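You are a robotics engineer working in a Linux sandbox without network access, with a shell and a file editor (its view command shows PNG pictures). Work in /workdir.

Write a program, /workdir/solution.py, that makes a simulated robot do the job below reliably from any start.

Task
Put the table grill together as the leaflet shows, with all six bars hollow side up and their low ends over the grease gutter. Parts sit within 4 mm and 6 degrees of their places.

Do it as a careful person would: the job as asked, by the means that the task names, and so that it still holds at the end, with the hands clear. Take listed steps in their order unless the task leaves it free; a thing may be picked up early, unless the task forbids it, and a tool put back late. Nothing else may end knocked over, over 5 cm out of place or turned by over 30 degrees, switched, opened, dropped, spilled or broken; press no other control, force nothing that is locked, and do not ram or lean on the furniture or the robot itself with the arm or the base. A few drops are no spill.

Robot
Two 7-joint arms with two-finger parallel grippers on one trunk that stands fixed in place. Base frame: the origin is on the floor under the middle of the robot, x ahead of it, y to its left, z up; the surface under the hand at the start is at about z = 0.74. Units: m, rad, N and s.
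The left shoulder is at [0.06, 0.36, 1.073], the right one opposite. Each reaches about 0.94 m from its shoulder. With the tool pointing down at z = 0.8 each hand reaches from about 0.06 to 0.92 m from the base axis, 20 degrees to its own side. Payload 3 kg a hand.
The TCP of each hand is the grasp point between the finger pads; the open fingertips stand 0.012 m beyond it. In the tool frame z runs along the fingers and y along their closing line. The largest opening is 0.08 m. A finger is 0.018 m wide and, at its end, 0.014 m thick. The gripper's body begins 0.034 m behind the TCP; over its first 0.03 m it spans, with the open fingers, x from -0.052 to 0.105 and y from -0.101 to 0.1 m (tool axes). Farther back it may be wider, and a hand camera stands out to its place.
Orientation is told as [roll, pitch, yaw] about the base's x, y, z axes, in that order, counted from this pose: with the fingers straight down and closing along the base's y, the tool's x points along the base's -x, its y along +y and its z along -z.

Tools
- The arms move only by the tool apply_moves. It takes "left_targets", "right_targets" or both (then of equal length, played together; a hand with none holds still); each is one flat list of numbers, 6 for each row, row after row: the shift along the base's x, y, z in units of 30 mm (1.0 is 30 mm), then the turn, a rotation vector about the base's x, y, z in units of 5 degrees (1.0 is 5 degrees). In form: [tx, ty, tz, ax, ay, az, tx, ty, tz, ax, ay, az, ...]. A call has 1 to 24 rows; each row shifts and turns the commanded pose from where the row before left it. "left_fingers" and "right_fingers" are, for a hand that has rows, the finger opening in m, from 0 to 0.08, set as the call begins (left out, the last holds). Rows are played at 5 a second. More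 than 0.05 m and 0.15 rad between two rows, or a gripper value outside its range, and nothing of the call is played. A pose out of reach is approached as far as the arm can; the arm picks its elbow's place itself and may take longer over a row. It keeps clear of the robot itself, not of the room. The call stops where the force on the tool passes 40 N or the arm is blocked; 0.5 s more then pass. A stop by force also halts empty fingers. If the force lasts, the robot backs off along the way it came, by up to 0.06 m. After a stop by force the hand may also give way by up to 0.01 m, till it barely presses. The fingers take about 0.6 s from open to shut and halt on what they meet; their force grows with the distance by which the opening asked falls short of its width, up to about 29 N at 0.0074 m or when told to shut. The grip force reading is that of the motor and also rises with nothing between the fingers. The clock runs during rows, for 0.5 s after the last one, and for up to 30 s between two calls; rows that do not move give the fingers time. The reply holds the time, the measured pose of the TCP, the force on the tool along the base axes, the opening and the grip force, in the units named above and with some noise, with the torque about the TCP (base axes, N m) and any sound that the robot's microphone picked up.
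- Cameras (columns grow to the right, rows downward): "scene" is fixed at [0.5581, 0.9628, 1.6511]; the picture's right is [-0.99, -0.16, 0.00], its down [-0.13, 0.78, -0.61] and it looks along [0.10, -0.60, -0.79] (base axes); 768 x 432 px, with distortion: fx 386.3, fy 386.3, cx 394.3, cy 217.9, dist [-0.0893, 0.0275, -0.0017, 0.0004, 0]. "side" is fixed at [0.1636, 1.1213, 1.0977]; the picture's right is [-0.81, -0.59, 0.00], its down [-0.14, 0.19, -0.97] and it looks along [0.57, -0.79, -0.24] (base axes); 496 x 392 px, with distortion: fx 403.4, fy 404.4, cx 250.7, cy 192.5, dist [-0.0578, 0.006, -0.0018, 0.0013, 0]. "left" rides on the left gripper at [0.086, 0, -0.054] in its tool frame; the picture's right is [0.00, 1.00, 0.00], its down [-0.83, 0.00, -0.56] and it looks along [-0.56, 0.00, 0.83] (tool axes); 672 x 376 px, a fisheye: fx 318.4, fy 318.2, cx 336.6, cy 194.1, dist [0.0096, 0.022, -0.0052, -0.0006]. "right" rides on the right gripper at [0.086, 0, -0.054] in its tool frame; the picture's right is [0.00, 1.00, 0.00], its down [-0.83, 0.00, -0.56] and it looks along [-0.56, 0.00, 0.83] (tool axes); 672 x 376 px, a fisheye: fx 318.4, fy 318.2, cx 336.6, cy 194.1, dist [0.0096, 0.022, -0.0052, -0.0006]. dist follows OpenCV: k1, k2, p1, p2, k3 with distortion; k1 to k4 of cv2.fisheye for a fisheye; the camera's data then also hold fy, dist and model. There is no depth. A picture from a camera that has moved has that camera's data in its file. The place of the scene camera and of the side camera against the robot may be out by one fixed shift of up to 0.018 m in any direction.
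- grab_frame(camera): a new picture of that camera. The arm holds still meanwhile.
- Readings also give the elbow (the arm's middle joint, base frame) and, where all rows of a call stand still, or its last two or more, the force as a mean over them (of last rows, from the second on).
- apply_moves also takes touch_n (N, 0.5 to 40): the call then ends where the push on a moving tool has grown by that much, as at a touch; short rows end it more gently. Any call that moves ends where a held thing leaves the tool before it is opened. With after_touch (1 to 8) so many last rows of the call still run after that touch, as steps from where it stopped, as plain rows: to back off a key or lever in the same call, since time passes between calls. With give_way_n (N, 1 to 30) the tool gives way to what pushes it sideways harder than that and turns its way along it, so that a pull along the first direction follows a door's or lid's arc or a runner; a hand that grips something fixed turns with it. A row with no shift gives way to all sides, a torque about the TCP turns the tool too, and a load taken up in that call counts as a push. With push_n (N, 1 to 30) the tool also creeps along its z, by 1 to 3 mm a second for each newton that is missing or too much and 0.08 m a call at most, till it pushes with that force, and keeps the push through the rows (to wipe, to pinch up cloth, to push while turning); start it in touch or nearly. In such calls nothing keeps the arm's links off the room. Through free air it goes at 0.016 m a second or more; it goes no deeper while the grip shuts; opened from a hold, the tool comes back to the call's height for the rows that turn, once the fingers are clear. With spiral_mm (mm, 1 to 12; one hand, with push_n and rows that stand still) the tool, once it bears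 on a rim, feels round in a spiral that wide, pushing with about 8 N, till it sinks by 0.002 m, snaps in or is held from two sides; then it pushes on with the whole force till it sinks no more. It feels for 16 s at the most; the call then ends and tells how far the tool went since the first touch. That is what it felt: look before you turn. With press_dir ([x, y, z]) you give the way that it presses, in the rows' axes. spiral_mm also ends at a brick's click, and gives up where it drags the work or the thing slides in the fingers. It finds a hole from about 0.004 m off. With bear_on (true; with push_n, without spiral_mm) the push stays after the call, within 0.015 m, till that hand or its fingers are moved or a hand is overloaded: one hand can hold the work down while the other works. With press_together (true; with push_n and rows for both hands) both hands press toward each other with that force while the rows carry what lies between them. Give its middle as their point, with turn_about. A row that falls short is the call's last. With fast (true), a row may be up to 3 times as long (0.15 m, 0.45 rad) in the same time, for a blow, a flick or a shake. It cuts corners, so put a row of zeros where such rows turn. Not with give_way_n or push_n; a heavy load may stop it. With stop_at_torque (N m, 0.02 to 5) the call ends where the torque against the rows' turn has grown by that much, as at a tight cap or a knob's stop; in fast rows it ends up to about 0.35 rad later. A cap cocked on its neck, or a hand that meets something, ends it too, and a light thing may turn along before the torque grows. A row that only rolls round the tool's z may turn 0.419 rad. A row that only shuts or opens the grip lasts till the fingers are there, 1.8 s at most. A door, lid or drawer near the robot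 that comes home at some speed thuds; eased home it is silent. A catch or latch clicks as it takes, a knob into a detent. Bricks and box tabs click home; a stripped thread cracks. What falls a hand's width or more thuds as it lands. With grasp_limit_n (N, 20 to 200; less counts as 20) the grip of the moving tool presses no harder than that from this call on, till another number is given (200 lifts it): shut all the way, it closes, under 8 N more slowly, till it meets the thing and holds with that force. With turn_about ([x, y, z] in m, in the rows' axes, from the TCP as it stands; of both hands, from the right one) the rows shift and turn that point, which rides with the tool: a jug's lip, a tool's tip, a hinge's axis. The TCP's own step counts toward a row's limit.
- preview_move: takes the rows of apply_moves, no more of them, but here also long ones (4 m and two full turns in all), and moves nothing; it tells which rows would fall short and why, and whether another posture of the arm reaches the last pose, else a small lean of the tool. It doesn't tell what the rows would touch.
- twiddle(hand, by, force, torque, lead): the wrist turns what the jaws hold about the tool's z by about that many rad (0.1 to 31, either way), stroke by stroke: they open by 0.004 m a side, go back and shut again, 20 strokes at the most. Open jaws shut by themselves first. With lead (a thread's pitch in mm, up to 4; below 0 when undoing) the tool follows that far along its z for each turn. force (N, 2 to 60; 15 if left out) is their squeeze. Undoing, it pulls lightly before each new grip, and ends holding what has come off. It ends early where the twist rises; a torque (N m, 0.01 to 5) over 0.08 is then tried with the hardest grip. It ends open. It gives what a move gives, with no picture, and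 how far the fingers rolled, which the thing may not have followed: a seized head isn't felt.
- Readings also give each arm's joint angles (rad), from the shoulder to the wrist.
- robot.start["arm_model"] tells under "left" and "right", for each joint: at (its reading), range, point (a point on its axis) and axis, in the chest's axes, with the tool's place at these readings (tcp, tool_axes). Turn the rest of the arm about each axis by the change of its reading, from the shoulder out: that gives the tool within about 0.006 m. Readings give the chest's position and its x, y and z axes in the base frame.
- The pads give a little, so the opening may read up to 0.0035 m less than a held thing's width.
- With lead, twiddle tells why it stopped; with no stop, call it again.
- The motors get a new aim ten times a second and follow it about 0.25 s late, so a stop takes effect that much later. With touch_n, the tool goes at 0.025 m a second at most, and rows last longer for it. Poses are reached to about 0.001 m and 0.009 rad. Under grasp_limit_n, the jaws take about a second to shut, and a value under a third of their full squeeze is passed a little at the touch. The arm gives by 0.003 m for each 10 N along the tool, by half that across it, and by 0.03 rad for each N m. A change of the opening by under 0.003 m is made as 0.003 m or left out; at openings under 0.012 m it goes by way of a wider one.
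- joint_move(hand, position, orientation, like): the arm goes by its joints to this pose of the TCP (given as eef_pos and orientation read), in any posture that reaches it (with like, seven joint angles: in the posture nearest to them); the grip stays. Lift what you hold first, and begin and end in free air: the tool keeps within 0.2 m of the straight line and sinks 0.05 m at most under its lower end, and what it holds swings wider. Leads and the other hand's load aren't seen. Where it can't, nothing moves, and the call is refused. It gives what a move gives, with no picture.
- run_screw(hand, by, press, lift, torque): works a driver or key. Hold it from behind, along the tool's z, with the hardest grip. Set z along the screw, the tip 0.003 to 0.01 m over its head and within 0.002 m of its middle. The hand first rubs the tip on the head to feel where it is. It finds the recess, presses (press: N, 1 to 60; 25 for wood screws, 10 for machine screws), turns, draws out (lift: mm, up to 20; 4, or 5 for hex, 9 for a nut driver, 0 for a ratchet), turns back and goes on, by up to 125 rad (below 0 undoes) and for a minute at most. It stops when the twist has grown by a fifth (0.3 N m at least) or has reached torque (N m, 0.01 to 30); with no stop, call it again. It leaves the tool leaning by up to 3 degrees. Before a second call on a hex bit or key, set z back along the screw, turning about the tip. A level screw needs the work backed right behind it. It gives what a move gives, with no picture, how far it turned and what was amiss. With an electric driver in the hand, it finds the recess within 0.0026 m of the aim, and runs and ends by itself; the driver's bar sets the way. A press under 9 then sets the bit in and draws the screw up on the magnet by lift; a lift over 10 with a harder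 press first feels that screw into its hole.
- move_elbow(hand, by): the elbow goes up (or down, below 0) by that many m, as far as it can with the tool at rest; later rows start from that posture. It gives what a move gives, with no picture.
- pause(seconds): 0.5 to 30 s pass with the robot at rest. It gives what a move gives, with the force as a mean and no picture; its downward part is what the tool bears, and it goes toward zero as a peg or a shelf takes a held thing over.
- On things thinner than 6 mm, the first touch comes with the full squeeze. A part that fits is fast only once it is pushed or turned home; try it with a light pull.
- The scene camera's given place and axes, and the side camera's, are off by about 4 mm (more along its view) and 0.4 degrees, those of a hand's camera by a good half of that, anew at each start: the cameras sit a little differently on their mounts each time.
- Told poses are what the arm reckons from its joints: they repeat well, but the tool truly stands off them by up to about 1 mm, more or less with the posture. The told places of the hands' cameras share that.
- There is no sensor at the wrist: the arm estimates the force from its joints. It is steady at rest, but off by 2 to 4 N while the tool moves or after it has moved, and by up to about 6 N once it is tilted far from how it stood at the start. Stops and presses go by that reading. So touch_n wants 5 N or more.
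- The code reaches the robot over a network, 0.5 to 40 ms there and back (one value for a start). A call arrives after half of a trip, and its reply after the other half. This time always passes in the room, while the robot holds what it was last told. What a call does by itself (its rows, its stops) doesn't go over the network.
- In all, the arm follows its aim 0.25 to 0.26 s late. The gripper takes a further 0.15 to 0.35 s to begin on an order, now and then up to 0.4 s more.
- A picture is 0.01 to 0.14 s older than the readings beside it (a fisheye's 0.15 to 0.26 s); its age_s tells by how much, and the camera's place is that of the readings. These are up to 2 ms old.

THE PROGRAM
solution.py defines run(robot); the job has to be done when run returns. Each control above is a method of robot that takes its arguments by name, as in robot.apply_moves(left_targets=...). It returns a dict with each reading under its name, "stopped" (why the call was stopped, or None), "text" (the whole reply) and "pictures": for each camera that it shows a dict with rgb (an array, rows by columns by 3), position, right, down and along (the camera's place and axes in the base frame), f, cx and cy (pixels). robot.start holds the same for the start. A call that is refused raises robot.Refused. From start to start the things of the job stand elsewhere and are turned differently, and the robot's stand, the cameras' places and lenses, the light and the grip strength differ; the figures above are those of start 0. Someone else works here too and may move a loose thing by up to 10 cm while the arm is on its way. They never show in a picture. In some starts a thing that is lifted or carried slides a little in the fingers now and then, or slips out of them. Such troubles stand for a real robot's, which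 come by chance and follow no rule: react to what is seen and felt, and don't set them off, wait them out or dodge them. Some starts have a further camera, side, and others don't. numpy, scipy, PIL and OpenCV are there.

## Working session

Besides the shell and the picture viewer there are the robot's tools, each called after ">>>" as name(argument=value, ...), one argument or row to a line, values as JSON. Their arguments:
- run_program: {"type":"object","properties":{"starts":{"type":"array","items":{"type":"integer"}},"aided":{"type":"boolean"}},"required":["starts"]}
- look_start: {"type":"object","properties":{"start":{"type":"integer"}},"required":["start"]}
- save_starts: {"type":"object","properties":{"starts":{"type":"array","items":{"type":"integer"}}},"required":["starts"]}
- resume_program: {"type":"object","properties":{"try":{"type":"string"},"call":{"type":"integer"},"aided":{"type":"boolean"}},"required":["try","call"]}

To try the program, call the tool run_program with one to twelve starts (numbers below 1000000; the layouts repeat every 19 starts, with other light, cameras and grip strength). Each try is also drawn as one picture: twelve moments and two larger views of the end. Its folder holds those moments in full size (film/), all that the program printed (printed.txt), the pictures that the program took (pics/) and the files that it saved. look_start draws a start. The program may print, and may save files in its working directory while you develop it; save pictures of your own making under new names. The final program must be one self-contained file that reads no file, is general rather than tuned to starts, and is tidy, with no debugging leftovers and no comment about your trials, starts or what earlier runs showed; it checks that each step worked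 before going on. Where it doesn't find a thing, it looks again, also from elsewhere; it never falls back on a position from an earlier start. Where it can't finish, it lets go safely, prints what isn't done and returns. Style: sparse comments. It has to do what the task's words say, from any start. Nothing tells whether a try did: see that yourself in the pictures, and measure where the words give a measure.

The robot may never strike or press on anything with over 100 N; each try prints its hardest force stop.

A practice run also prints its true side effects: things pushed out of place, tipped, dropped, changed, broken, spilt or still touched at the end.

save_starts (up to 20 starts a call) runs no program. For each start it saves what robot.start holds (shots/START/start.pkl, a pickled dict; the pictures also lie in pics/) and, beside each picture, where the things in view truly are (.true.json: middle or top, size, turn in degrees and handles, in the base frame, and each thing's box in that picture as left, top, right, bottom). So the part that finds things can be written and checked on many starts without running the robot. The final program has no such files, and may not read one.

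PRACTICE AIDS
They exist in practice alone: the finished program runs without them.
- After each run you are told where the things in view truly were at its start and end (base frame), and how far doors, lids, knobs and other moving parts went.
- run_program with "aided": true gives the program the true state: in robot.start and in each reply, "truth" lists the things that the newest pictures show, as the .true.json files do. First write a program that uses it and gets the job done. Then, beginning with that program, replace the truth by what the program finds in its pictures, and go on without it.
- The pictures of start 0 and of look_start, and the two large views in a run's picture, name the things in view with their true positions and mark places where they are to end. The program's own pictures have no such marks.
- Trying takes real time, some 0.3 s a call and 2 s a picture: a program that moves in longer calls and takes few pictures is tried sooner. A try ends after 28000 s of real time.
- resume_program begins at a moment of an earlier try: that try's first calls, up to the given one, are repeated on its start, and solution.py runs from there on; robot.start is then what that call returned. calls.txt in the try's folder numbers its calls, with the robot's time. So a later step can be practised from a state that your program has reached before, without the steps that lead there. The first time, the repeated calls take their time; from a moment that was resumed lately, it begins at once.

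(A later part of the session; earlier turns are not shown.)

```bash
cd /workdir && wc -l src/* && cat dev/build.sh && cat src/a_base.py src/b_shapes.py src/c_parts.py
```

```text
   59 src/a_base.py
   89 src/b_shapes.py
  126 src/c_parts.py
  266 src/d_vision.py
  133 src/e_arm.py
  197 src/f_scene.py
  224 src/g_plan.py
  122 src/h_lookout.py
  238 src/i_job.py
 1454 total
#!/bin/bash
# usage: build.sh [extra files...]
cd /workdir
python3 - "$@" <<'P'
import sys,glob
parts=[open(f).read().strip('\n') for f in sorted(glob.glob('/workdir/src/[a-z]_*.py'))+sys.argv[1:]]
open('/workdir/solution.py','w').write('\n\n\n'.join(parts)+'\n')
P
python3 -m py_compile solution.py; rm -rf __pycache__; wc -l solution.py
import contextlib
import functools
import itertools

import cv2
import numpy as np
from scipy.ndimage import gaussian_filter1d, grey_dilation
from scipy.optimize import linear_sum_assignment
from scipy.spatial.transform import Rotation

MM = 0.001
DEG = np.pi / 180
TABLE_Z = 0.74
UP = np.array([0.0, 0.0, 1.0])
DOWNWARD = np.diag([-1.0, 1.0, -1.0, 1.0])


def shift(x=0.0, y=0.0, z=0.0):
    T = np.eye(4)
    T[:3, 3] = x, y, z
    return T


def turn(x=0.0, y=0.0, z=0.0):
    T = np.eye(4)
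    T[:3, :3] = Rotation.from_rotvec([x, y, z]).as_matrix()
    return T


def from_vector(v):
    return shift(*v[:3]) @ turn(*v[3:])


def to_vector(T):
    return np.r_[T[:3, 3], Rotation.from_matrix(T[:3, :3]).as_rotvec()]


def inv(T):
    return np.linalg.inv(T)


def carry(T, points):
    if T.ndim > 2:
        return points @ T[..., :3, :3].swapaxes(-1, -2) + T[..., None, :3, 3]
    return np.asarray(points) @ T[:3, :3].T + T[:3, 3]


def yaw_of(T):
    return np.arctan2(T[1, 0], T[0, 0])


def wrap(angle):
    return (angle + np.pi) % (2 * np.pi) - np.pi


def unit(v):
    return v / np.maximum(np.linalg.norm(v, axis=-1, keepdims=True), 1e-12)


def box_cloud(half, spacing):
    """Points on a box's surface."""
    axes = [np.linspace(-h, h, int(np.ceil(2 * h / spacing)) + 1) for h in half]
    grid = np.stack(np.meshgrid(*axes), -1).reshape(-1, 3)
    return grid[(np.abs(grid) > half - 1e-9).any(1)]


class Shape:
    """Solid boxes, and samples of edges: point, direction, both faces' normals, and whether the picture gets
    brighter (1) or darker (-1) outwards, on the shape's outline and within it."""

    def __init__(self, boxes, edges=()):
        self.boxes, self.edges = boxes, np.reshape(edges, (-1, 14))
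        self.frames = np.array([inv(frame) for frame, _ in boxes])
        self.halves = np.array([half for _, half in boxes])
        self.points, self.tangents, self.n1, self.n2, self.shades = np.split(self.edges, [3, 6, 9, 12], axis=1)

    def cloud(self):
        return np.vstack([carry(frame, box_cloud(half, 3.5 * MM)) for frame, half in self.boxes])

    def in_boxes(self, points):
        return carry(self.frames, points)

    def contains(self, points):
        return (np.abs(self.in_boxes(points)) < self.halves[:, None]).all(2).any(0)

    def cuts(self, eye, points, near=0.0, far=1.0, margin=0.0):
        """Which rays from the eye meet the shape between these fractions of the way to the points."""
        start = self.in_boxes(eye[None])
        ray = self.in_boxes(points) - start
        ray[np.abs(ray) < 1e-12] = 1e-12
        half = self.halves[:, None] + margin
        a, b = (-half - start) / ray, (half - start) / ray
        return (np.maximum(np.minimum(a, b).max(2), near) < np.minimum(np.maximum(a, b).min(2), far)).any(0)


def joined(items):
    """One shape from (shape, pose) pairs."""
    edges = [np.c_[carry(T, s.points), np.hstack([v @ T[:3, :3].T for v in (s.tangents, s.n1, s.n2)]), s.shades]
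             for s, T in items]
    return Shape([(T @ frame, half) for s, T in items for frame, half in s.boxes], np.vstack(edges))


class Sketch:
    """Builds a shape from measures in mm."""

    def __init__(self):
        self.boxes, self.lines = [], []

    def solid(self, lo, hi, frame=np.eye(4)):
        lo, hi = np.array(lo) * MM, np.array(hi) * MM
        self.boxes.append((frame @ shift(*(lo + hi) / 2), np.abs(hi - lo) / 2))

    def prism(self, outline, axis, lo, hi):
        """Edges of an anticlockwise outline that is drawn out along an axis."""
        u, v, w = np.eye(3)[[i for i in range(3) if i != axis] + [axis]]
        corners = [a * u + b * v for a, b in outline]
        sides = [unit(b - a) for a, b in zip(corners, corners[1:] + corners[:1])]
        normals = [s @ v * u - s @ u * v for s in sides]
        for i, a in enumerate(corners):
            b = corners[(i + 1) % len(corners)]
            self.lines += [(a + lo * w, b + lo * w, normals[i], -w, 0), (a + hi * w, b + hi * w, normals[i], w, 0)]
            if sides[i] @ normals[i - 1] < -0.5:
                self.lines.append((a + lo * w, a + hi * w, normals[i - 1], normals[i], 0))

    def block(self, lo, hi):
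        lo, hi = np.minimum(lo, hi), np.maximum(lo, hi)
        self.solid(lo, hi)
        self.prism([(lo[0], lo[1]), (hi[0], lo[1]), (hi[0], hi[1]), (lo[0], hi[1])], 2, lo[2], hi[2])

    def ring(self, length, width, z, level, inward, shade=0, corner=0.0):
        """The edges between a level face, which looks up (1) or down (-1), and four walls with rounded corners."""
        corners = np.array([(-length, -width, z), (length, -width, z), (length, width, z), (-length, width, z)])
        for a, b in zip(corners, np.roll(corners, -1, 0)):
            along = unit(b - a)
            self.lines.append((a + corner * along, b - corner * along, level * UP, inward * np.cross(UP, along), shade))

    def shape(self, spacing=4.0, dark=False):
        rows = []
        for a, b, n1, n2, shade in self.lines:
            length = np.linalg.norm(b - a)
            count = int(np.clip(length / spacing, 2, 36)) if length > 4.5 else 0
            rows += [np.r_[(a + (b - a) * s / length) * MM, (b - a) / length, n1, n2, dark, shade]
                     for s in np.linspace(2.2, length - 2.2, count)]
        s = Shape(self.boxes, rows)
        probes = (s.n1 + s.n2, s.n1 - 0.3 * s.n2, s.n2 - 0.3 * s.n1)
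        front, *sides = (s.contains(s.points + 0.4 * MM * probe) for probe in probes)
        return Shape(self.boxes, s.edges[~front & (sides[0] == sides[1])])
def brazier_shape(length=118.0, width=83.0, wall=4.0, foot=21.0, floor=24.0, front=62.0, rear=80.0, top=98.0,
                  slot_y=60.0, slot=4.0, front_seat=74.0, rear_seat=82.0, hook_x=75.0, hook_w=7.0,
                  hook_z=58.0, hook_y=119.0, lip=67.0):
    """x along the rails, y from the hooks to the rear wall, z up from the table."""
    s = Sketch()
    inner = length - wall
    s.solid((-length, -width, foot), (length, width, floor))
    s.block((-inner, -width, foot), (inner, wall - width, front))
    s.block((-inner, width - wall, foot), (inner, width, rear))
    steps = [(-width, top), (-slot_y - slot, front_seat), (-slot_y + slot, top),
             (slot_y - slot, rear_seat), (slot_y + slot, top), (width, top)]
    spans = [(a, b, z) for (a, z), (b, _) in zip(steps, steps[1:])]
    outline = [(-width, foot), (width, foot)] + [p for a, b, z in spans[::-1] for p in ((b, z), (a, z))]
    s.ring(inner, width - wall, floor, 1, 1)
    for side in (-1, 1):
        lo, hi = sorted((side * inner, side * length))
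        s.prism(outline, 0, lo, hi)
        for a, b, z in spans:
            s.solid((lo, a, foot), (hi, b, z))
        x = side * hook_x
        s.block((x - hook_w, 3 - hook_y, hook_z - 4), (x + hook_w, -width, hook_z))
        s.block((x - hook_w, -hook_y, hook_z - 4), (x + hook_w, 3 - hook_y, lip))
        s.solid((side * 138, -45, 52), (side * 154, 45, 68))
        for y in (-62, 62):
            s.solid((side * 90, y - 8, 0), (side * 106, y + 8, foot))
    return s.shape(dark=True)


def tray_shape(length, width, height, corner, wall=2.2, floor=5.5):
    """The floor is given as high as the rounding at the walls' foot makes it look."""
    s = Sketch()
    s.solid((-length, -width, 0), (length, width, floor))
    for side in (-1, 1):
        s.solid((-length, side * width, 0), (length, side * (width - wall), height))
        s.solid((side * length, -width, 0), (side * (length - wall), width, height))
    s.ring(length, width, 0, -1, -1, 0, corner)
    s.ring(length, width, height, 1, -1, 0, corner)
    s.ring(length - wall, width - wall, height, 1, 1, -1, corner - wall)
    s.ring(length - 4.1, width - 4.1, floor, 1, 1, 1, corner - 4.1)
    return s.shape(1.6)


def rail_shape(length=128.0, half=3.0, top=42.0, depth=9.0, ear=12.0, body=113.0, foot=109.0):
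    s = Sketch()
    notches = [p for x in np.arange(90, -91, -36) for p in ((x + depth, top), (x, top - depth), (x - depth, top))]
    end = [(foot, 0), (body, 7), (body, ear), (length, ear), (length, top)]
    s.prism(end + notches + [(-x, z) for x, z in end[::-1]], 1, -half, half)
    s.solid((-foot, -half, 0), (foot, half, ear))
    s.solid((-length, -half, ear), (length, half, top - depth))
    for x in np.arange(-108, 109, 36):
        s.solid((x - 9, -half, top - depth), (x + 9, half, top))
    return s.shape(3.0)


def bar_shape(length=95.0, edge=12.0, rim=3.3):
    """x along the bar, z up from the keel of the V."""
    s = Sketch()
    s.prism([(0, 0), (edge, edge), (edge, edge + rim), (0, rim), (-edge, edge + rim), (-edge, edge)], 0, -length, length)
    leg, sheet = edge * 2 ** 0.5, rim / 2 ** 0.5
    s.solid((-length, 0, 0), (length, leg, sheet), turn(x=45 * DEG))
    s.solid((-length, 0, 0), (length, sheet, leg), turn(x=45 * DEG))
    for side in (-1, 1):
        s.solid((-length, side * (edge - 0.3), edge), (length, side * edge, edge + rim))
    return s.shape(2.5, dark=True)


def rail_stand_shape():
    s = Sketch()
    s.block((-95, -50, 0), (95, 50, 10))
    for x, y, side in itertools.product((-75, 75), (-25, 25), (-1, 1)):
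        s.block((x - 12, y + side * 3.5, 10), (x + 12, y + side * 15.5, 24))
    return s.shape()


def bar_stand_shape():
    s = Sketch()
    s.solid((-70, -120, 0), (70, 120, 8))
    for x in (-60, 60):
        s.solid((x - 6, -120, 8), (x + 6, 120, 20))
        for y in range(-120, 121, 40):
            s.solid((x - 6, max(y - 12, -120), 20), (x + 6, min(y + 12, 120), 28))
    return Shape(s.boxes)


def hand_shape(opening):
    s = Sketch()
    gap = opening / 2 / MM
    for side in (-1, 1):
        s.solid((-9, side * gap, -6), (9, side * (gap + 14), 11))
        s.solid((-9, side * (gap + 8), -14), (9, side * (gap + 19), -6))
        s.solid((-10, side * (gap + 12), -24), (10, side * (gap + 24), -14))
        s.solid((-11, side * (gap + 4), -34), (11, side * (gap + 27), -24))
    s.solid((-28, -101, -130), (28, 101, -34))
    return Shape(s.boxes)


def fingertip_edges(opening):
    """Points and directions, in the tool frame, of the fingertips' edges that the hand's camera sees."""
    lines = [((9, 2, 8.85), (9, 7.7, 8.85)), ((9, 9.2, -4.7), (9, 9.2, 7.3)), ((9, 14.1, -4.7), (9, 14.1, 7.3)),
             ((9, 3, -6.2), (9, 7.7, -6.2)), ((-8.4, 2, -6.2), (-8.4, 7.2, -6.2)), ((-6.4, 8.2, -6.2), (7, 8.2, -6.2))]
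    one = np.array(lines) * MM + (0, opening / 2, 0)
    ends = np.vstack([one, one * (1, -1, 1)])
    points = np.linspace(ends[:, 0], ends[:, 1], 8, axis=1).reshape(-1, 3)
    return points, np.repeat(unit(ends[:, 1] - ends[:, 0]), 8, axis=0)


BRAZIER = brazier_shape()
PAN = tray_shape(101.7, 54.7, 26.9, 6.0)
GUTTER = tray_shape(109.7, 13.7, 18.8, 4.1)
RAIL = rail_shape()
BAR = bar_shape()
RAIL_STAND = rail_stand_shape()
BAR_STAND = bar_stand_shape()
RAIL_SEATS = [shift(0, y, 0.010) for y in (-0.025, 0.025)]
BAR_SEATS = [shift(0, y, 0.021) for y in np.linspace(-0.1, 0.1, 6)]
RAIL_SET = joined([(RAIL_STAND, np.eye(4))] + [(RAIL, seat) for seat in RAIL_SEATS])
BAR_SET = joined([(BAR_STAND, np.eye(4))] + [(BAR, seat) for seat in BAR_SEATS])

# The places in the brazier's frame, as the leaflet shows them.
PAN_PLACE = shift(0, 0, 0.024)
RAIL_PLACES = [shift(0, 0.060, 0.070), shift(0, -0.060, 0.062)]
GUTTER_PLACE = shift(0, -0.0995, 0.058)
BAR_PLACES = [shift(x, -0.012, 0.0984) @ turn(x=np.arctan2(8, 120)) @ turn(z=90 * DEG)
              for x in np.linspace(-0.09, 0.09, 6)]
```

```bash
cd /workdir && cat src/d_vision.py src/e_arm.py
```

```text
class View:
    """A hand camera's picture. The mount is that camera's pose in the tool frame."""

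    def __init__(self, picture, tool, opening, mount):
        self.focal = np.array([picture["f"], picture.get("fy", picture["f"])])
        self.centre = np.array([picture["cx"], picture["cy"]])
        self.dist = np.array(picture["dist"], float)
        self.tool, self.opening, self.mount = tool, opening, mount
        self.hand, self.load = hand_shape(opening), []
        self.image = cv2.GaussianBlur(np.asarray(picture["rgb"], np.float32), (0, 0), 0.5)

    @property
    def pose(self):
        return self.tool @ self.mount

    @property
    def eye(self):
        return self.pose[:3, 3]

    def project(self, points):
        c = carry(inv(self.pose), points)
        r = np.maximum(np.hypot(c[..., 0], c[..., 1]), 1e-9)
        angle = np.arctan2(r, c[..., 2])
        a2, k = np.minimum(angle, 1.4) ** 2, self.dist
        bent = angle * (1 + a2 * (k[0] + a2 * (k[1] + a2 * (k[2] + a2 * k[3]))))
        return c[..., :2] * (bent / r)[..., None] * self.focal + self.centre

    def inside(self, pixels, border=5):
        size = np.array(self.image.shape[1::-1])
        within = ((pixels > border) & (pixels < size - 1 - border)).all(-1)
        return within & (np.linalg.norm((pixels - self.centre) / self.focal, axis=-1) < 1.05)

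    def sees(self, points, blockers=()):
        seen = self.inside(self.project(points))
        for shape, pose, margin in [(self.hand, self.tool, 1.5 * MM)] + [(s, T, 0.0) for s, T in [*blockers, *self.load]]:
            back = inv(pose)
            seen[seen] = ~shape.cuts(carry(back, self.eye), carry(back, points[seen]), far=0.985, margin=margin)
        return seen

    def sample(self, pixels):
        if pixels.size == 0:
            return np.zeros(pixels.shape[:-1] + (3,), np.float32)
        return cv2.remap(self.image, pixels.astype(np.float32), None, cv2.INTER_LINEAR,
                         borderMode=cv2.BORDER_REPLICATE)


class Profiles:
    """A picture's contrast across expected edges. Offsets count in pixels, or in grains where those look larger."""

    STEP = 0.5

    def __init__(self, view, points, tangents, outward, radius, grain=0.0):
        self.points, self.pixels = points, view.project(points)
        slopes = np.stack([view.project(points + 1e-5 * e) - self.pixels for e in np.eye(3)], 2) / 1e-5
        along = unit(np.einsum("nij,nj->ni", slopes, tangents))
        across = along[:, ::-1] * (1, -1)
        gain = np.einsum("ni,nij->nj", across, slopes)
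        sign = np.where((gain * outward).sum(1) < 0, -1, 1)[:, None]
        scale = np.maximum(grain * np.linalg.norm(gain, axis=1, keepdims=True), 1.0)
        self.across, self.gain = across * sign * scale, gain * sign / scale
        self.offsets = np.arange(-radius - 2, radius + 2.1, self.STEP)
        line = self.pixels[:, None] + self.offsets[:, None] * self.across[:, None]
        profile = sum(view.sample(line + d * along[:, None]) for d in (-1.5, 0, 1.5)) / 3
        self.slope = gaussian_filter1d(profile, 1.0, axis=1, order=1, mode="nearest") / self.STEP
        self.strength = np.linalg.norm(self.slope, axis=2)
        level = gaussian_filter1d(np.linalg.norm(profile, axis=2), 3.0, axis=1, mode="nearest")
        self.contrast = self.strength / (level + 40) * view.inside(line, 2)
        self.peak = np.zeros(self.strength.shape, bool)
        self.peak[:, 1:-1] = (self.strength[:, 1:-1] > self.strength[:, :-2]) & (np.diff(self.strength)[:, 1:] <= 0)
        self.weight = np.ones(len(points))

    def motion(self, frame):
        """The edges' shift for each component of a small move of the points, in that frame."""
        gain = self.gain @ frame[:3, :3]
        return np.c_[gain, np.cross(carry(inv(frame), self.points), gain)]

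    def nearest(self, radius):
        """Offset and quality (0 to 1) of the best edge near each sample."""
        s = self.strength
        quality = np.clip((self.contrast - 0.015) / 0.06, 0, 1) * (self.peak & (np.abs(self.offsets) <= radius))
        merit = quality * (1 + 2 * np.minimum(self.contrast, 0.3)) * (1 - 0.6 * np.abs(self.offsets) / radius)
        rows, best = np.arange(len(s)), np.clip(merit.argmax(1), 1, s.shape[1] - 2)
        a, b, c = s[rows, best - 1], s[rows, best], s[rows, best + 1]
        fine = np.clip(0.5 * (a - c) / np.minimum(a - 2 * b + c, -1e-6), -0.5, 0.5)
        return self.offsets[best] + fine * self.STEP, quality[rows, best]


class Edges(Profiles):
    """The profiles of those edges of a shape that a view shows."""

    GRAIN = 0.6 * MM

    def __init__(self, view, shape, pose, radius, blockers=()):
        eye = carry(inv(pose), view.eye)
        sight = unit(shape.points - eye)
        facing1, facing2 = -(sight * shape.n1).sum(1), -(sight * shape.n2).sum(1)
        contour = np.minimum(facing1, facing2) < 0.03
        lifted = shape.points + 0.3 * MM * (shape.n1 + shape.n2)
        keep = (np.maximum(facing1, facing2) > 0.03) & (np.abs((sight * shape.tangents).sum(1)) < 0.95)
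        keep[keep] = view.sees(carry(pose, lifted[keep]), blockers)
        keep[keep] = ~shape.cuts(eye, lifted[keep])
        outward, R = shape.n2 + np.where(contour, 1, -1)[:, None] * shape.n1, pose[:3, :3].T
        super().__init__(view, carry(pose, shape.points[keep]), shape.tangents[keep] @ R, outward[keep] @ R, radius,
                         self.GRAIN)
        self.outline = contour[keep] & ~shape.cuts(eye, lifted[keep], 1.0, 9.0)
        shade = np.where(self.outline, *shape.shades[keep].T)
        self.weight = np.where(self.outline | (shade != 0), 1.0, np.where(contour[keep], 0.5, 0.3))
        self.contrast *= np.where(shade[:, None] * self.slope.sum(2) < 0, 0.35, 1.0)

    def matches(self):
        found, quality = self.nearest(2.0)
        return np.minimum(2 * quality, 1) * (np.abs(found) < 1.5)


def best_move(profiles, motion, spread):
    """The small move, of about that spread, that lays the most expected edges on edges of the pictures."""
    contrast = np.vstack([p.contrast * p.peak for p in profiles])
    merit = 2 * np.clip((contrast - 0.012) / 0.04, 0, 1) * (1 + np.minimum(contrast, 0.3))
    merit *= np.concatenate([p.weight for p in profiles])[:, None]
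    merit[:, [0, -1]] = 0
    every = slice(None, None, 1 + len(merit) // 700)
    merit, motion = merit[every].astype(np.float32), (motion[every] / Profiles.STEP).astype(np.float32)
    rows, middle = np.arange(len(merit)), merit.shape[1] // 2
    random = np.random.default_rng(0)
    sweeps = (np.linspace(-4, 4, 81)[:, None, None] * np.eye(6)).reshape(-1, 6)
    seeds = np.zeros((1, 6))
    for scale, blur in ((1.2, 4.0), (0.35, 2.6), (0.15, 1.8), (0.06, 1.6)):
        bell = -0.5 * (np.arange(-10, 11)[None] / blur) ** 2
        table = np.exp(grey_dilation(np.log(merit + 1e-6), structure=bell))
        for moves in (np.repeat(seeds, 2400 // len(seeds), 0) + scale * random.normal(size=(2400, 6)), None):
            moves = np.vstack([seeds, seeds[0] + sweeps if moves is None else moves])
            columns = np.clip(((moves * spread).astype(np.float32) @ motion.T + middle + 0.5).astype(int), 0, 2 * middle)
            score = table[rows, columns].sum(1) - (moves ** 2).sum(1)
            seeds = moves[np.argsort(-score)[:24]]
    return seeds[0] * spread


def solve(profiles, motion, radius, spread, offset):
    """A robust step towards the nearest edges, held back by the spread round an earlier estimate."""
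    found, quality = map(np.concatenate, zip(*[p.nearest(radius) for p in profiles]))
    quality = quality * np.concatenate([p.weight for p in profiles])
    step, prior = np.zeros(6), np.diag(spread ** -2.0)
    for _ in range(4):
        weight = quality / (1 + ((found - motion @ step) / (0.45 * radius)) ** 2) ** 2
        normal = motion.T @ (motion * weight[:, None]) + prior
        step = np.linalg.solve(normal, motion.T @ (weight * found) - prior @ offset)
    return step


def spread(x=0.0, y=0.0, z=0.0, roll=0.0, pitch=0.0, yaw=0.0):
    """How far (mm, degrees) a pose may be off."""
    return np.maximum([x * MM, y * MM, z * MM, roll * DEG, pitch * DEG, yaw * DEG], 1e-5)


class Fit:
    """The pose near a guess at which a shape's edges lie best on those in the views. The support is the share of
    edges found; the merit adds that share among the edges that fix the shape lengthwise."""

    def __init__(self, shape, guess, views, doubt, blockers=(), reach=16, pivot=np.eye(4)):
        self.pose, self.support, self.merit, self.count = guess, 0.0, 0.0, 0
        for radius in (reach, 3.0, 2.5, 2.0, 2.0):
            edges = [Edges(view, shape, self.pose, radius, blockers) for view in views]
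            motion = np.vstack([e.motion(self.pose @ pivot) for e in edges])
            if len(motion) < 12:
                return
            if radius == reach:
                step = best_move(edges, motion, doubt)
            else:
                step = solve(edges, motion, radius, doubt, to_vector(inv(guess @ pivot) @ self.pose @ pivot))
            self.pose = self.pose @ pivot @ from_vector(step) @ inv(pivot)
        weights, matches = np.hstack([(e.weight, e.matches()) for e in edges])
        crossing = weights * np.abs(np.concatenate([unit(e.gain) for e in edges]) @ self.pose[:3, 0])
        self.count, self.support = weights.sum(), weights @ matches / weights.sum()
        self.merit = self.support + (crossing @ matches + 0.5) / (crossing.sum() + 1)


def calibrate(views):
    """Corrects a hand camera's mount from where the fingertips show."""
    mount, told, error = views[0].mount, views[0].mount.copy(), np.zeros(6)
    doubt = spread(2, 2, 3, 0.15, 0.15, 0.15)
    for radius in (24, 3.0, 2.0, 2.0, 1.5):
        profiles = []
        for view in views:
            points, tangents = fingertip_edges(view.opening)
            profiles.append(Profiles(view, carry(view.tool, points), tangents @ view.tool[:3, :3].T, UP, radius))
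        motion = -np.vstack([p.motion(view.pose) for p, view in zip(profiles, views)])
        error += best_move(profiles, motion, doubt) if radius > 3 else solve(profiles, motion, radius, doubt, error)
        mount[:] = told @ from_vector(error)


class Plan:
    """Maps of edge directions on level planes over the table, in which shapes are searched for."""

    CELL = 0.003
    BINS = 12

    def __init__(self, views, low=(0.40, -0.60), high=(1.10, 0.95)):
        self.views, self.low = views, np.array(low)
        self.size = ((np.array(high) - low) / self.CELL).astype(int)
        self.maps = {}

    def level(self, z):
        if z not in self.maps:
            x, y = (self.low[i] + (np.arange(2 * self.size[i]) - 0.5) * self.CELL / 2 for i in (0, 1))
            grid = np.stack(np.broadcast_arrays(x[:, None], y[None], z), -1)
            total, seen = np.zeros((self.BINS, *self.size), np.float32), np.zeros(self.size, np.float32)
            for view in self.views:
                pixels = view.project(grid)
                flat = cv2.GaussianBlur(view.sample(pixels), (0, 0), 0.6)
                gx, gy = (cv2.Sobel(flat, cv2.CV_32F, *d) / 8 for d in ((0, 1), (1, 0)))
                xx, yy, xy = (cv2.blur((a * b).sum(2), (2, 2)) for a, b in ((gx, gx), (gy, gy), (gx, gy)))
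                contrast = ((xx - yy) ** 2 + 4 * xy ** 2) ** 0.25 / (np.linalg.norm(flat, axis=2) + 40)
                merit, double = np.sqrt(np.clip((contrast - 0.015) / 0.1, 0, 1)), np.arctan2(2 * xy, xx - yy)
                coarse = grid[::8, ::8]
                shown = view.sees(coarse.reshape(-1, 3)).reshape(coarse.shape[:2])
                trust = shown * (view.eye[2] - z) ** 2 / ((coarse - view.eye) ** 2).sum(2) ** 2
                trust = cv2.resize(cv2.erode(trust.astype(np.float32), None), tuple(self.size[::-1]))
                for k in range(self.BINS):
                    agree = np.clip((np.cos(double - 2 * np.pi * k / self.BINS) - 0.6) / 0.3, 0, 1)
                    total[k] += trust * cv2.dilate(merit * agree, np.ones((4, 4)))[1::2, 1::2]
                seen += trust
            self.maps[z] = np.pad(total / (seen + 0.1), ((0, 0), (70, 70), (70, 70)))
        return self.maps[z]

    def candidates(self, shape, rest, count, allowed):
        """Likely poses of a shape that lies in the rest pose, shifted and turned on the table."""
        points, tangents = carry(rest, shape.points), shape.tangents @ rest[:3, :3].T
        rising = np.maximum(shape.n1 @ rest[2, :3], shape.n2 @ rest[2, :3])
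        top = (rising > 0.5) & (np.abs(tangents[:, 2]) < 0.3) & (points[:, 2] > (points[:, 2].max() + TABLE_Z) / 2)
        chosen = np.flatnonzero(top)
        chosen = chosen[np.linspace(0, len(chosen) - 1, min(len(chosen), 110)).astype(int)]
        maps = [self.level(round(float(z) / 0.004) * 0.004) for z in points[chosen, 2]]
        normals = np.arctan2(tangents[chosen, 0], -tangents[chosen, 1])
        best, best_yaw = np.zeros(self.size, np.float32), np.zeros(self.size, np.float32)
        for yaw in np.arange(0, 2 * np.pi, 3 * DEG):
            cells = np.round(carry(turn(z=yaw), points[chosen])[:, :2] / self.CELL).astype(int) + 70
            bins = np.round((normals + yaw) / np.pi * self.BINS).astype(int) % self.BINS
            score = np.zeros(self.size, np.float32)
            for level, k, (i, j) in zip(maps, bins, cells):
                score += level[k, i:i + self.size[0], j:j + self.size[1]]
            best_yaw[score > best] = yaw
            np.maximum(best, score, out=best)
        poses = []
        peaks = np.argwhere((best == cv2.dilate(best, np.ones((7, 7)))) & (best > 0.25 * len(chosen)))
        for cell in peaks[np.argsort(-best[tuple(peaks.T)])][:300]:
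            pose = shift(*(self.low + cell * self.CELL)) @ turn(z=float(best_yaw[tuple(cell)])) @ rest
            if len(poses) < count and allowed(pose):
                poses.append(pose)
        return poses


def table_front(views):
    """The table's front edge as (x at y = 0, slope), from the step in hue between floor and table."""
    x, y = np.arange(0.36, 0.80, 0.002), np.linspace(-0.3, 0.7, 41)
    slopes = np.linspace(-0.2, 0.2, 41)
    score = np.zeros((len(slopes), len(x)))
    for view, (i, slope) in itertools.product(views, enumerate(slopes)):
        grid = np.stack(np.broadcast_arrays(x[:, None] + slope * y, y, TABLE_Z - 0.035), -1)
        pixels = view.project(grid)
        colour = view.sample(pixels) + 8
        step = gaussian_filter1d(np.log(colour[..., 1] / colour[..., 0]), 2.0, axis=0, order=1)
        score[i] += (np.clip(step, -0.03, 0.03) * view.inside(pixels, 12)).sum(1)
    i, j = np.unravel_index(score.argmax(), score.shape)
    return x[j], slopes[i]


class Trouble(Exception):
    """A step did not work out, and can be tried again."""


class Stuck(Exception):
    """There is no way to go on."""


CAMERA = np.array([0.086, 0, -0.054])
SIGHT = np.array([-np.sin(27 * DEG), 0, np.cos(27 * DEG)])


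class Arm:
    SPAN = 0.708
    TWIST = 150 * DEG
    CLEAR_Z = TABLE_Z + 0.18

    def __init__(self, robot, name):
        self.robot, self.name = robot, name
        self.side = 1 if name == "left" else -1
        self.shoulder = np.array(robot.start["chest position"]) + robot.start["arm_model"][name]["point"][1]
        self.home = shift(0.42, self.side * 0.56, 1.06) @ DOWNWARD
        self.read(robot.start)
        self.aim, self.easy_posture = self.pose, list(self.joints)
        picture = robot.start["pictures"][name]
        axes = Rotation.from_matrix(np.array([picture["right"], picture["down"], picture["along"]]).T)
        self.mount = inv(self.pose) @ from_vector(np.r_[picture["position"], axes.as_rotvec()])

    def read(self, reply):
        self.pose = shift(*reply[self.name + "_eef_pos"])
        self.pose[:3, :3] = Rotation.from_euler("xyz", reply[self.name + "_orientation"]).as_matrix() @ DOWNWARD[:3, :3]
        self.opening = reply[self.name + "_gripper_width"]
        self.joints = reply[self.name + "_joint angles"]

    def look(self):
        return View(self.robot.grab_frame(camera=self.name)["pictures"][self.name], self.pose, self.opening, self.mount)

    def slack(self, poses):
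        """How much nearer than the arm's full stretch these tool poses are."""
        axis = poses[..., :3, 2]
        back = self.shoulder - poses[..., :3, 3] + 0.2069 * axis
        along = (back * axis).sum(-1)
        aside = np.linalg.norm(back - along[..., None] * axis, axis=-1)
        return self.SPAN - np.hypot(along, aside - 0.088)

    def heading(self, poses):
        """The tool's yaw, unwound to the wrist's range, and its distance from that range's middle."""
        out = poses[..., :2, 3] - self.shoulder[:2]
        middle = np.arctan2(out[..., 1], out[..., 0]) - self.side * 45 * DEG
        twist = wrap(np.arctan2(-poses[..., 1, 0] - poses[..., 0, 1], poses[..., 1, 1] - poses[..., 0, 0]) - middle)
        return middle + twist, np.abs(twist)

    def reaches(self, pose, stretch=0.0):
        return self.slack(pose) > -stretch and self.heading(pose)[1] < self.TWIST + 20 * stretch

    def drawn_in(self, pose):
        """The pose, moved towards the shoulder as far as it takes to reach it."""
        inward = unit(self.shoulder[:2] - pose[:2, 3])
        while self.slack(pose) < -0.004:
            pose = shift(*0.004 * inward) @ pose
        return pose

    def between(self, a, b, step):
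        ends = []
        for pose in (a, b):
            yaw = self.heading(pose)[0]
            ends.append(np.r_[pose[:3, 3], yaw, to_vector(turn(z=-yaw) @ pose @ DOWNWARD)[3:]])
        change = ends[1] - ends[0]
        count = int(max(np.linalg.norm(change[:3]) / step, np.linalg.norm(change[3:]) / min(3 * step, 0.12))) + 1
        return [shift(*v[:3]) @ turn(z=v[3]) @ turn(*v[4:]) @ DOWNWARD for v in np.linspace(*ends, count + 1)[1:]]

    def play(self, poses, opening=None, touch=None):
        """Runs through the poses and comes to rest. Tells whether nothing stopped the arm."""
        rows, last = [], self.aim
        for pose in poses:
            move, spin = pose[:3, 3] - last[:3, 3], to_vector(pose @ inv(last))[3:]
            count = int(max(np.linalg.norm(move) / 0.048, np.linalg.norm(spin) / 0.14)) + 1
            rows += [np.r_[move / 0.03, spin / (5 * DEG)] / count] * count
            last = pose
        rows += [np.zeros(6)] * 2
        options = {} if touch is None else {"touch_n": touch}
        if opening is not None:
            options[self.name + "_fingers"] = float(opening)
        for i in range(0, len(rows), 24):
            reply = self.robot.apply_moves(**{self.name + "_targets": np.ravel(rows[i:i + 24]).tolist()}, **options)
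            self.read(reply)
            if reply["stopped"]:
                self.aim = self.pose
                return False
        miss = to_vector(inv(last) @ self.pose)
        self.aim = last @ from_vector(miss * (0.3 if np.abs(miss[:3]).max() < 3 * MM else 1.0))
        return True

    def slide(self, pose, opening=None, touch=None, step=0.01):
        return self.play(self.between(self.aim, pose, step), opening, touch)

    def follow(self, corners, step):
        return self.play(sum((self.between(a, b, step) for a, b in zip([self.aim] + corners, corners)), []))

    def fingers(self, opening):
        self.play([self.aim] * 2, opening)

    def travel(self, pose, opening=None):
        """Goes to a pose by way of the free air over the table's things."""
        corners = [self.aim] + [shift(z=max(self.CLEAR_Z - T[2, 3], 0)) @ T for T in (self.aim, pose)]
        path = self.between(*corners[:2], 0.02) + self.between(*corners[1:], 0.04)
        if not self.play([self.drawn_in(T) for T in path], opening):
            raise Trouble(f"the {self.name} arm was stopped on its way")
        if pose[2, 3] < self.CLEAR_Z and not self.feel_to(pose):
            raise Trouble(f"the {self.name} hand met something")

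    def unwind(self):
        """Goes back to an easy posture if the upper arm has turned far round."""
        if max(abs(self.joints[0]), abs(self.joints[2])) > 1.8:
            self.travel(self.home)
            self.read(self.robot.joint_move(hand=self.name, position=self.home[:3, 3].tolist(),
                                            orientation=[0.0, 0.0, 0.0], like=self.easy_posture))
            self.aim = self.pose

    def feel_to(self, pose, within=2 * MM):
        """A guarded straight move. One stop may be noise in the force reading, so it tries twice."""
        return any(self.slide(pose, touch=7.0) or np.linalg.norm((self.pose - pose)[:3, 3]) < within for _ in range(2))

    def overlook(self, point, tool, opening=None, distance=0.28):
        """Takes a picture of a point from above, with about the yaw of a given tool pose."""
        for tilt in (15, 5, -5, -15):
            pose = turn(z=self.heading(tool)[0]) @ turn(y=tilt * DEG) @ DOWNWARD
            pose = shift(*point - carry(pose, CAMERA + distance * SIGHT)) @ pose
            pose[2, 3] = max(pose[2, 3], self.CLEAR_Z)
            if self.slack(pose) > -0.02:
                break
        self.travel(pose, opening)
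        return self.look()
```

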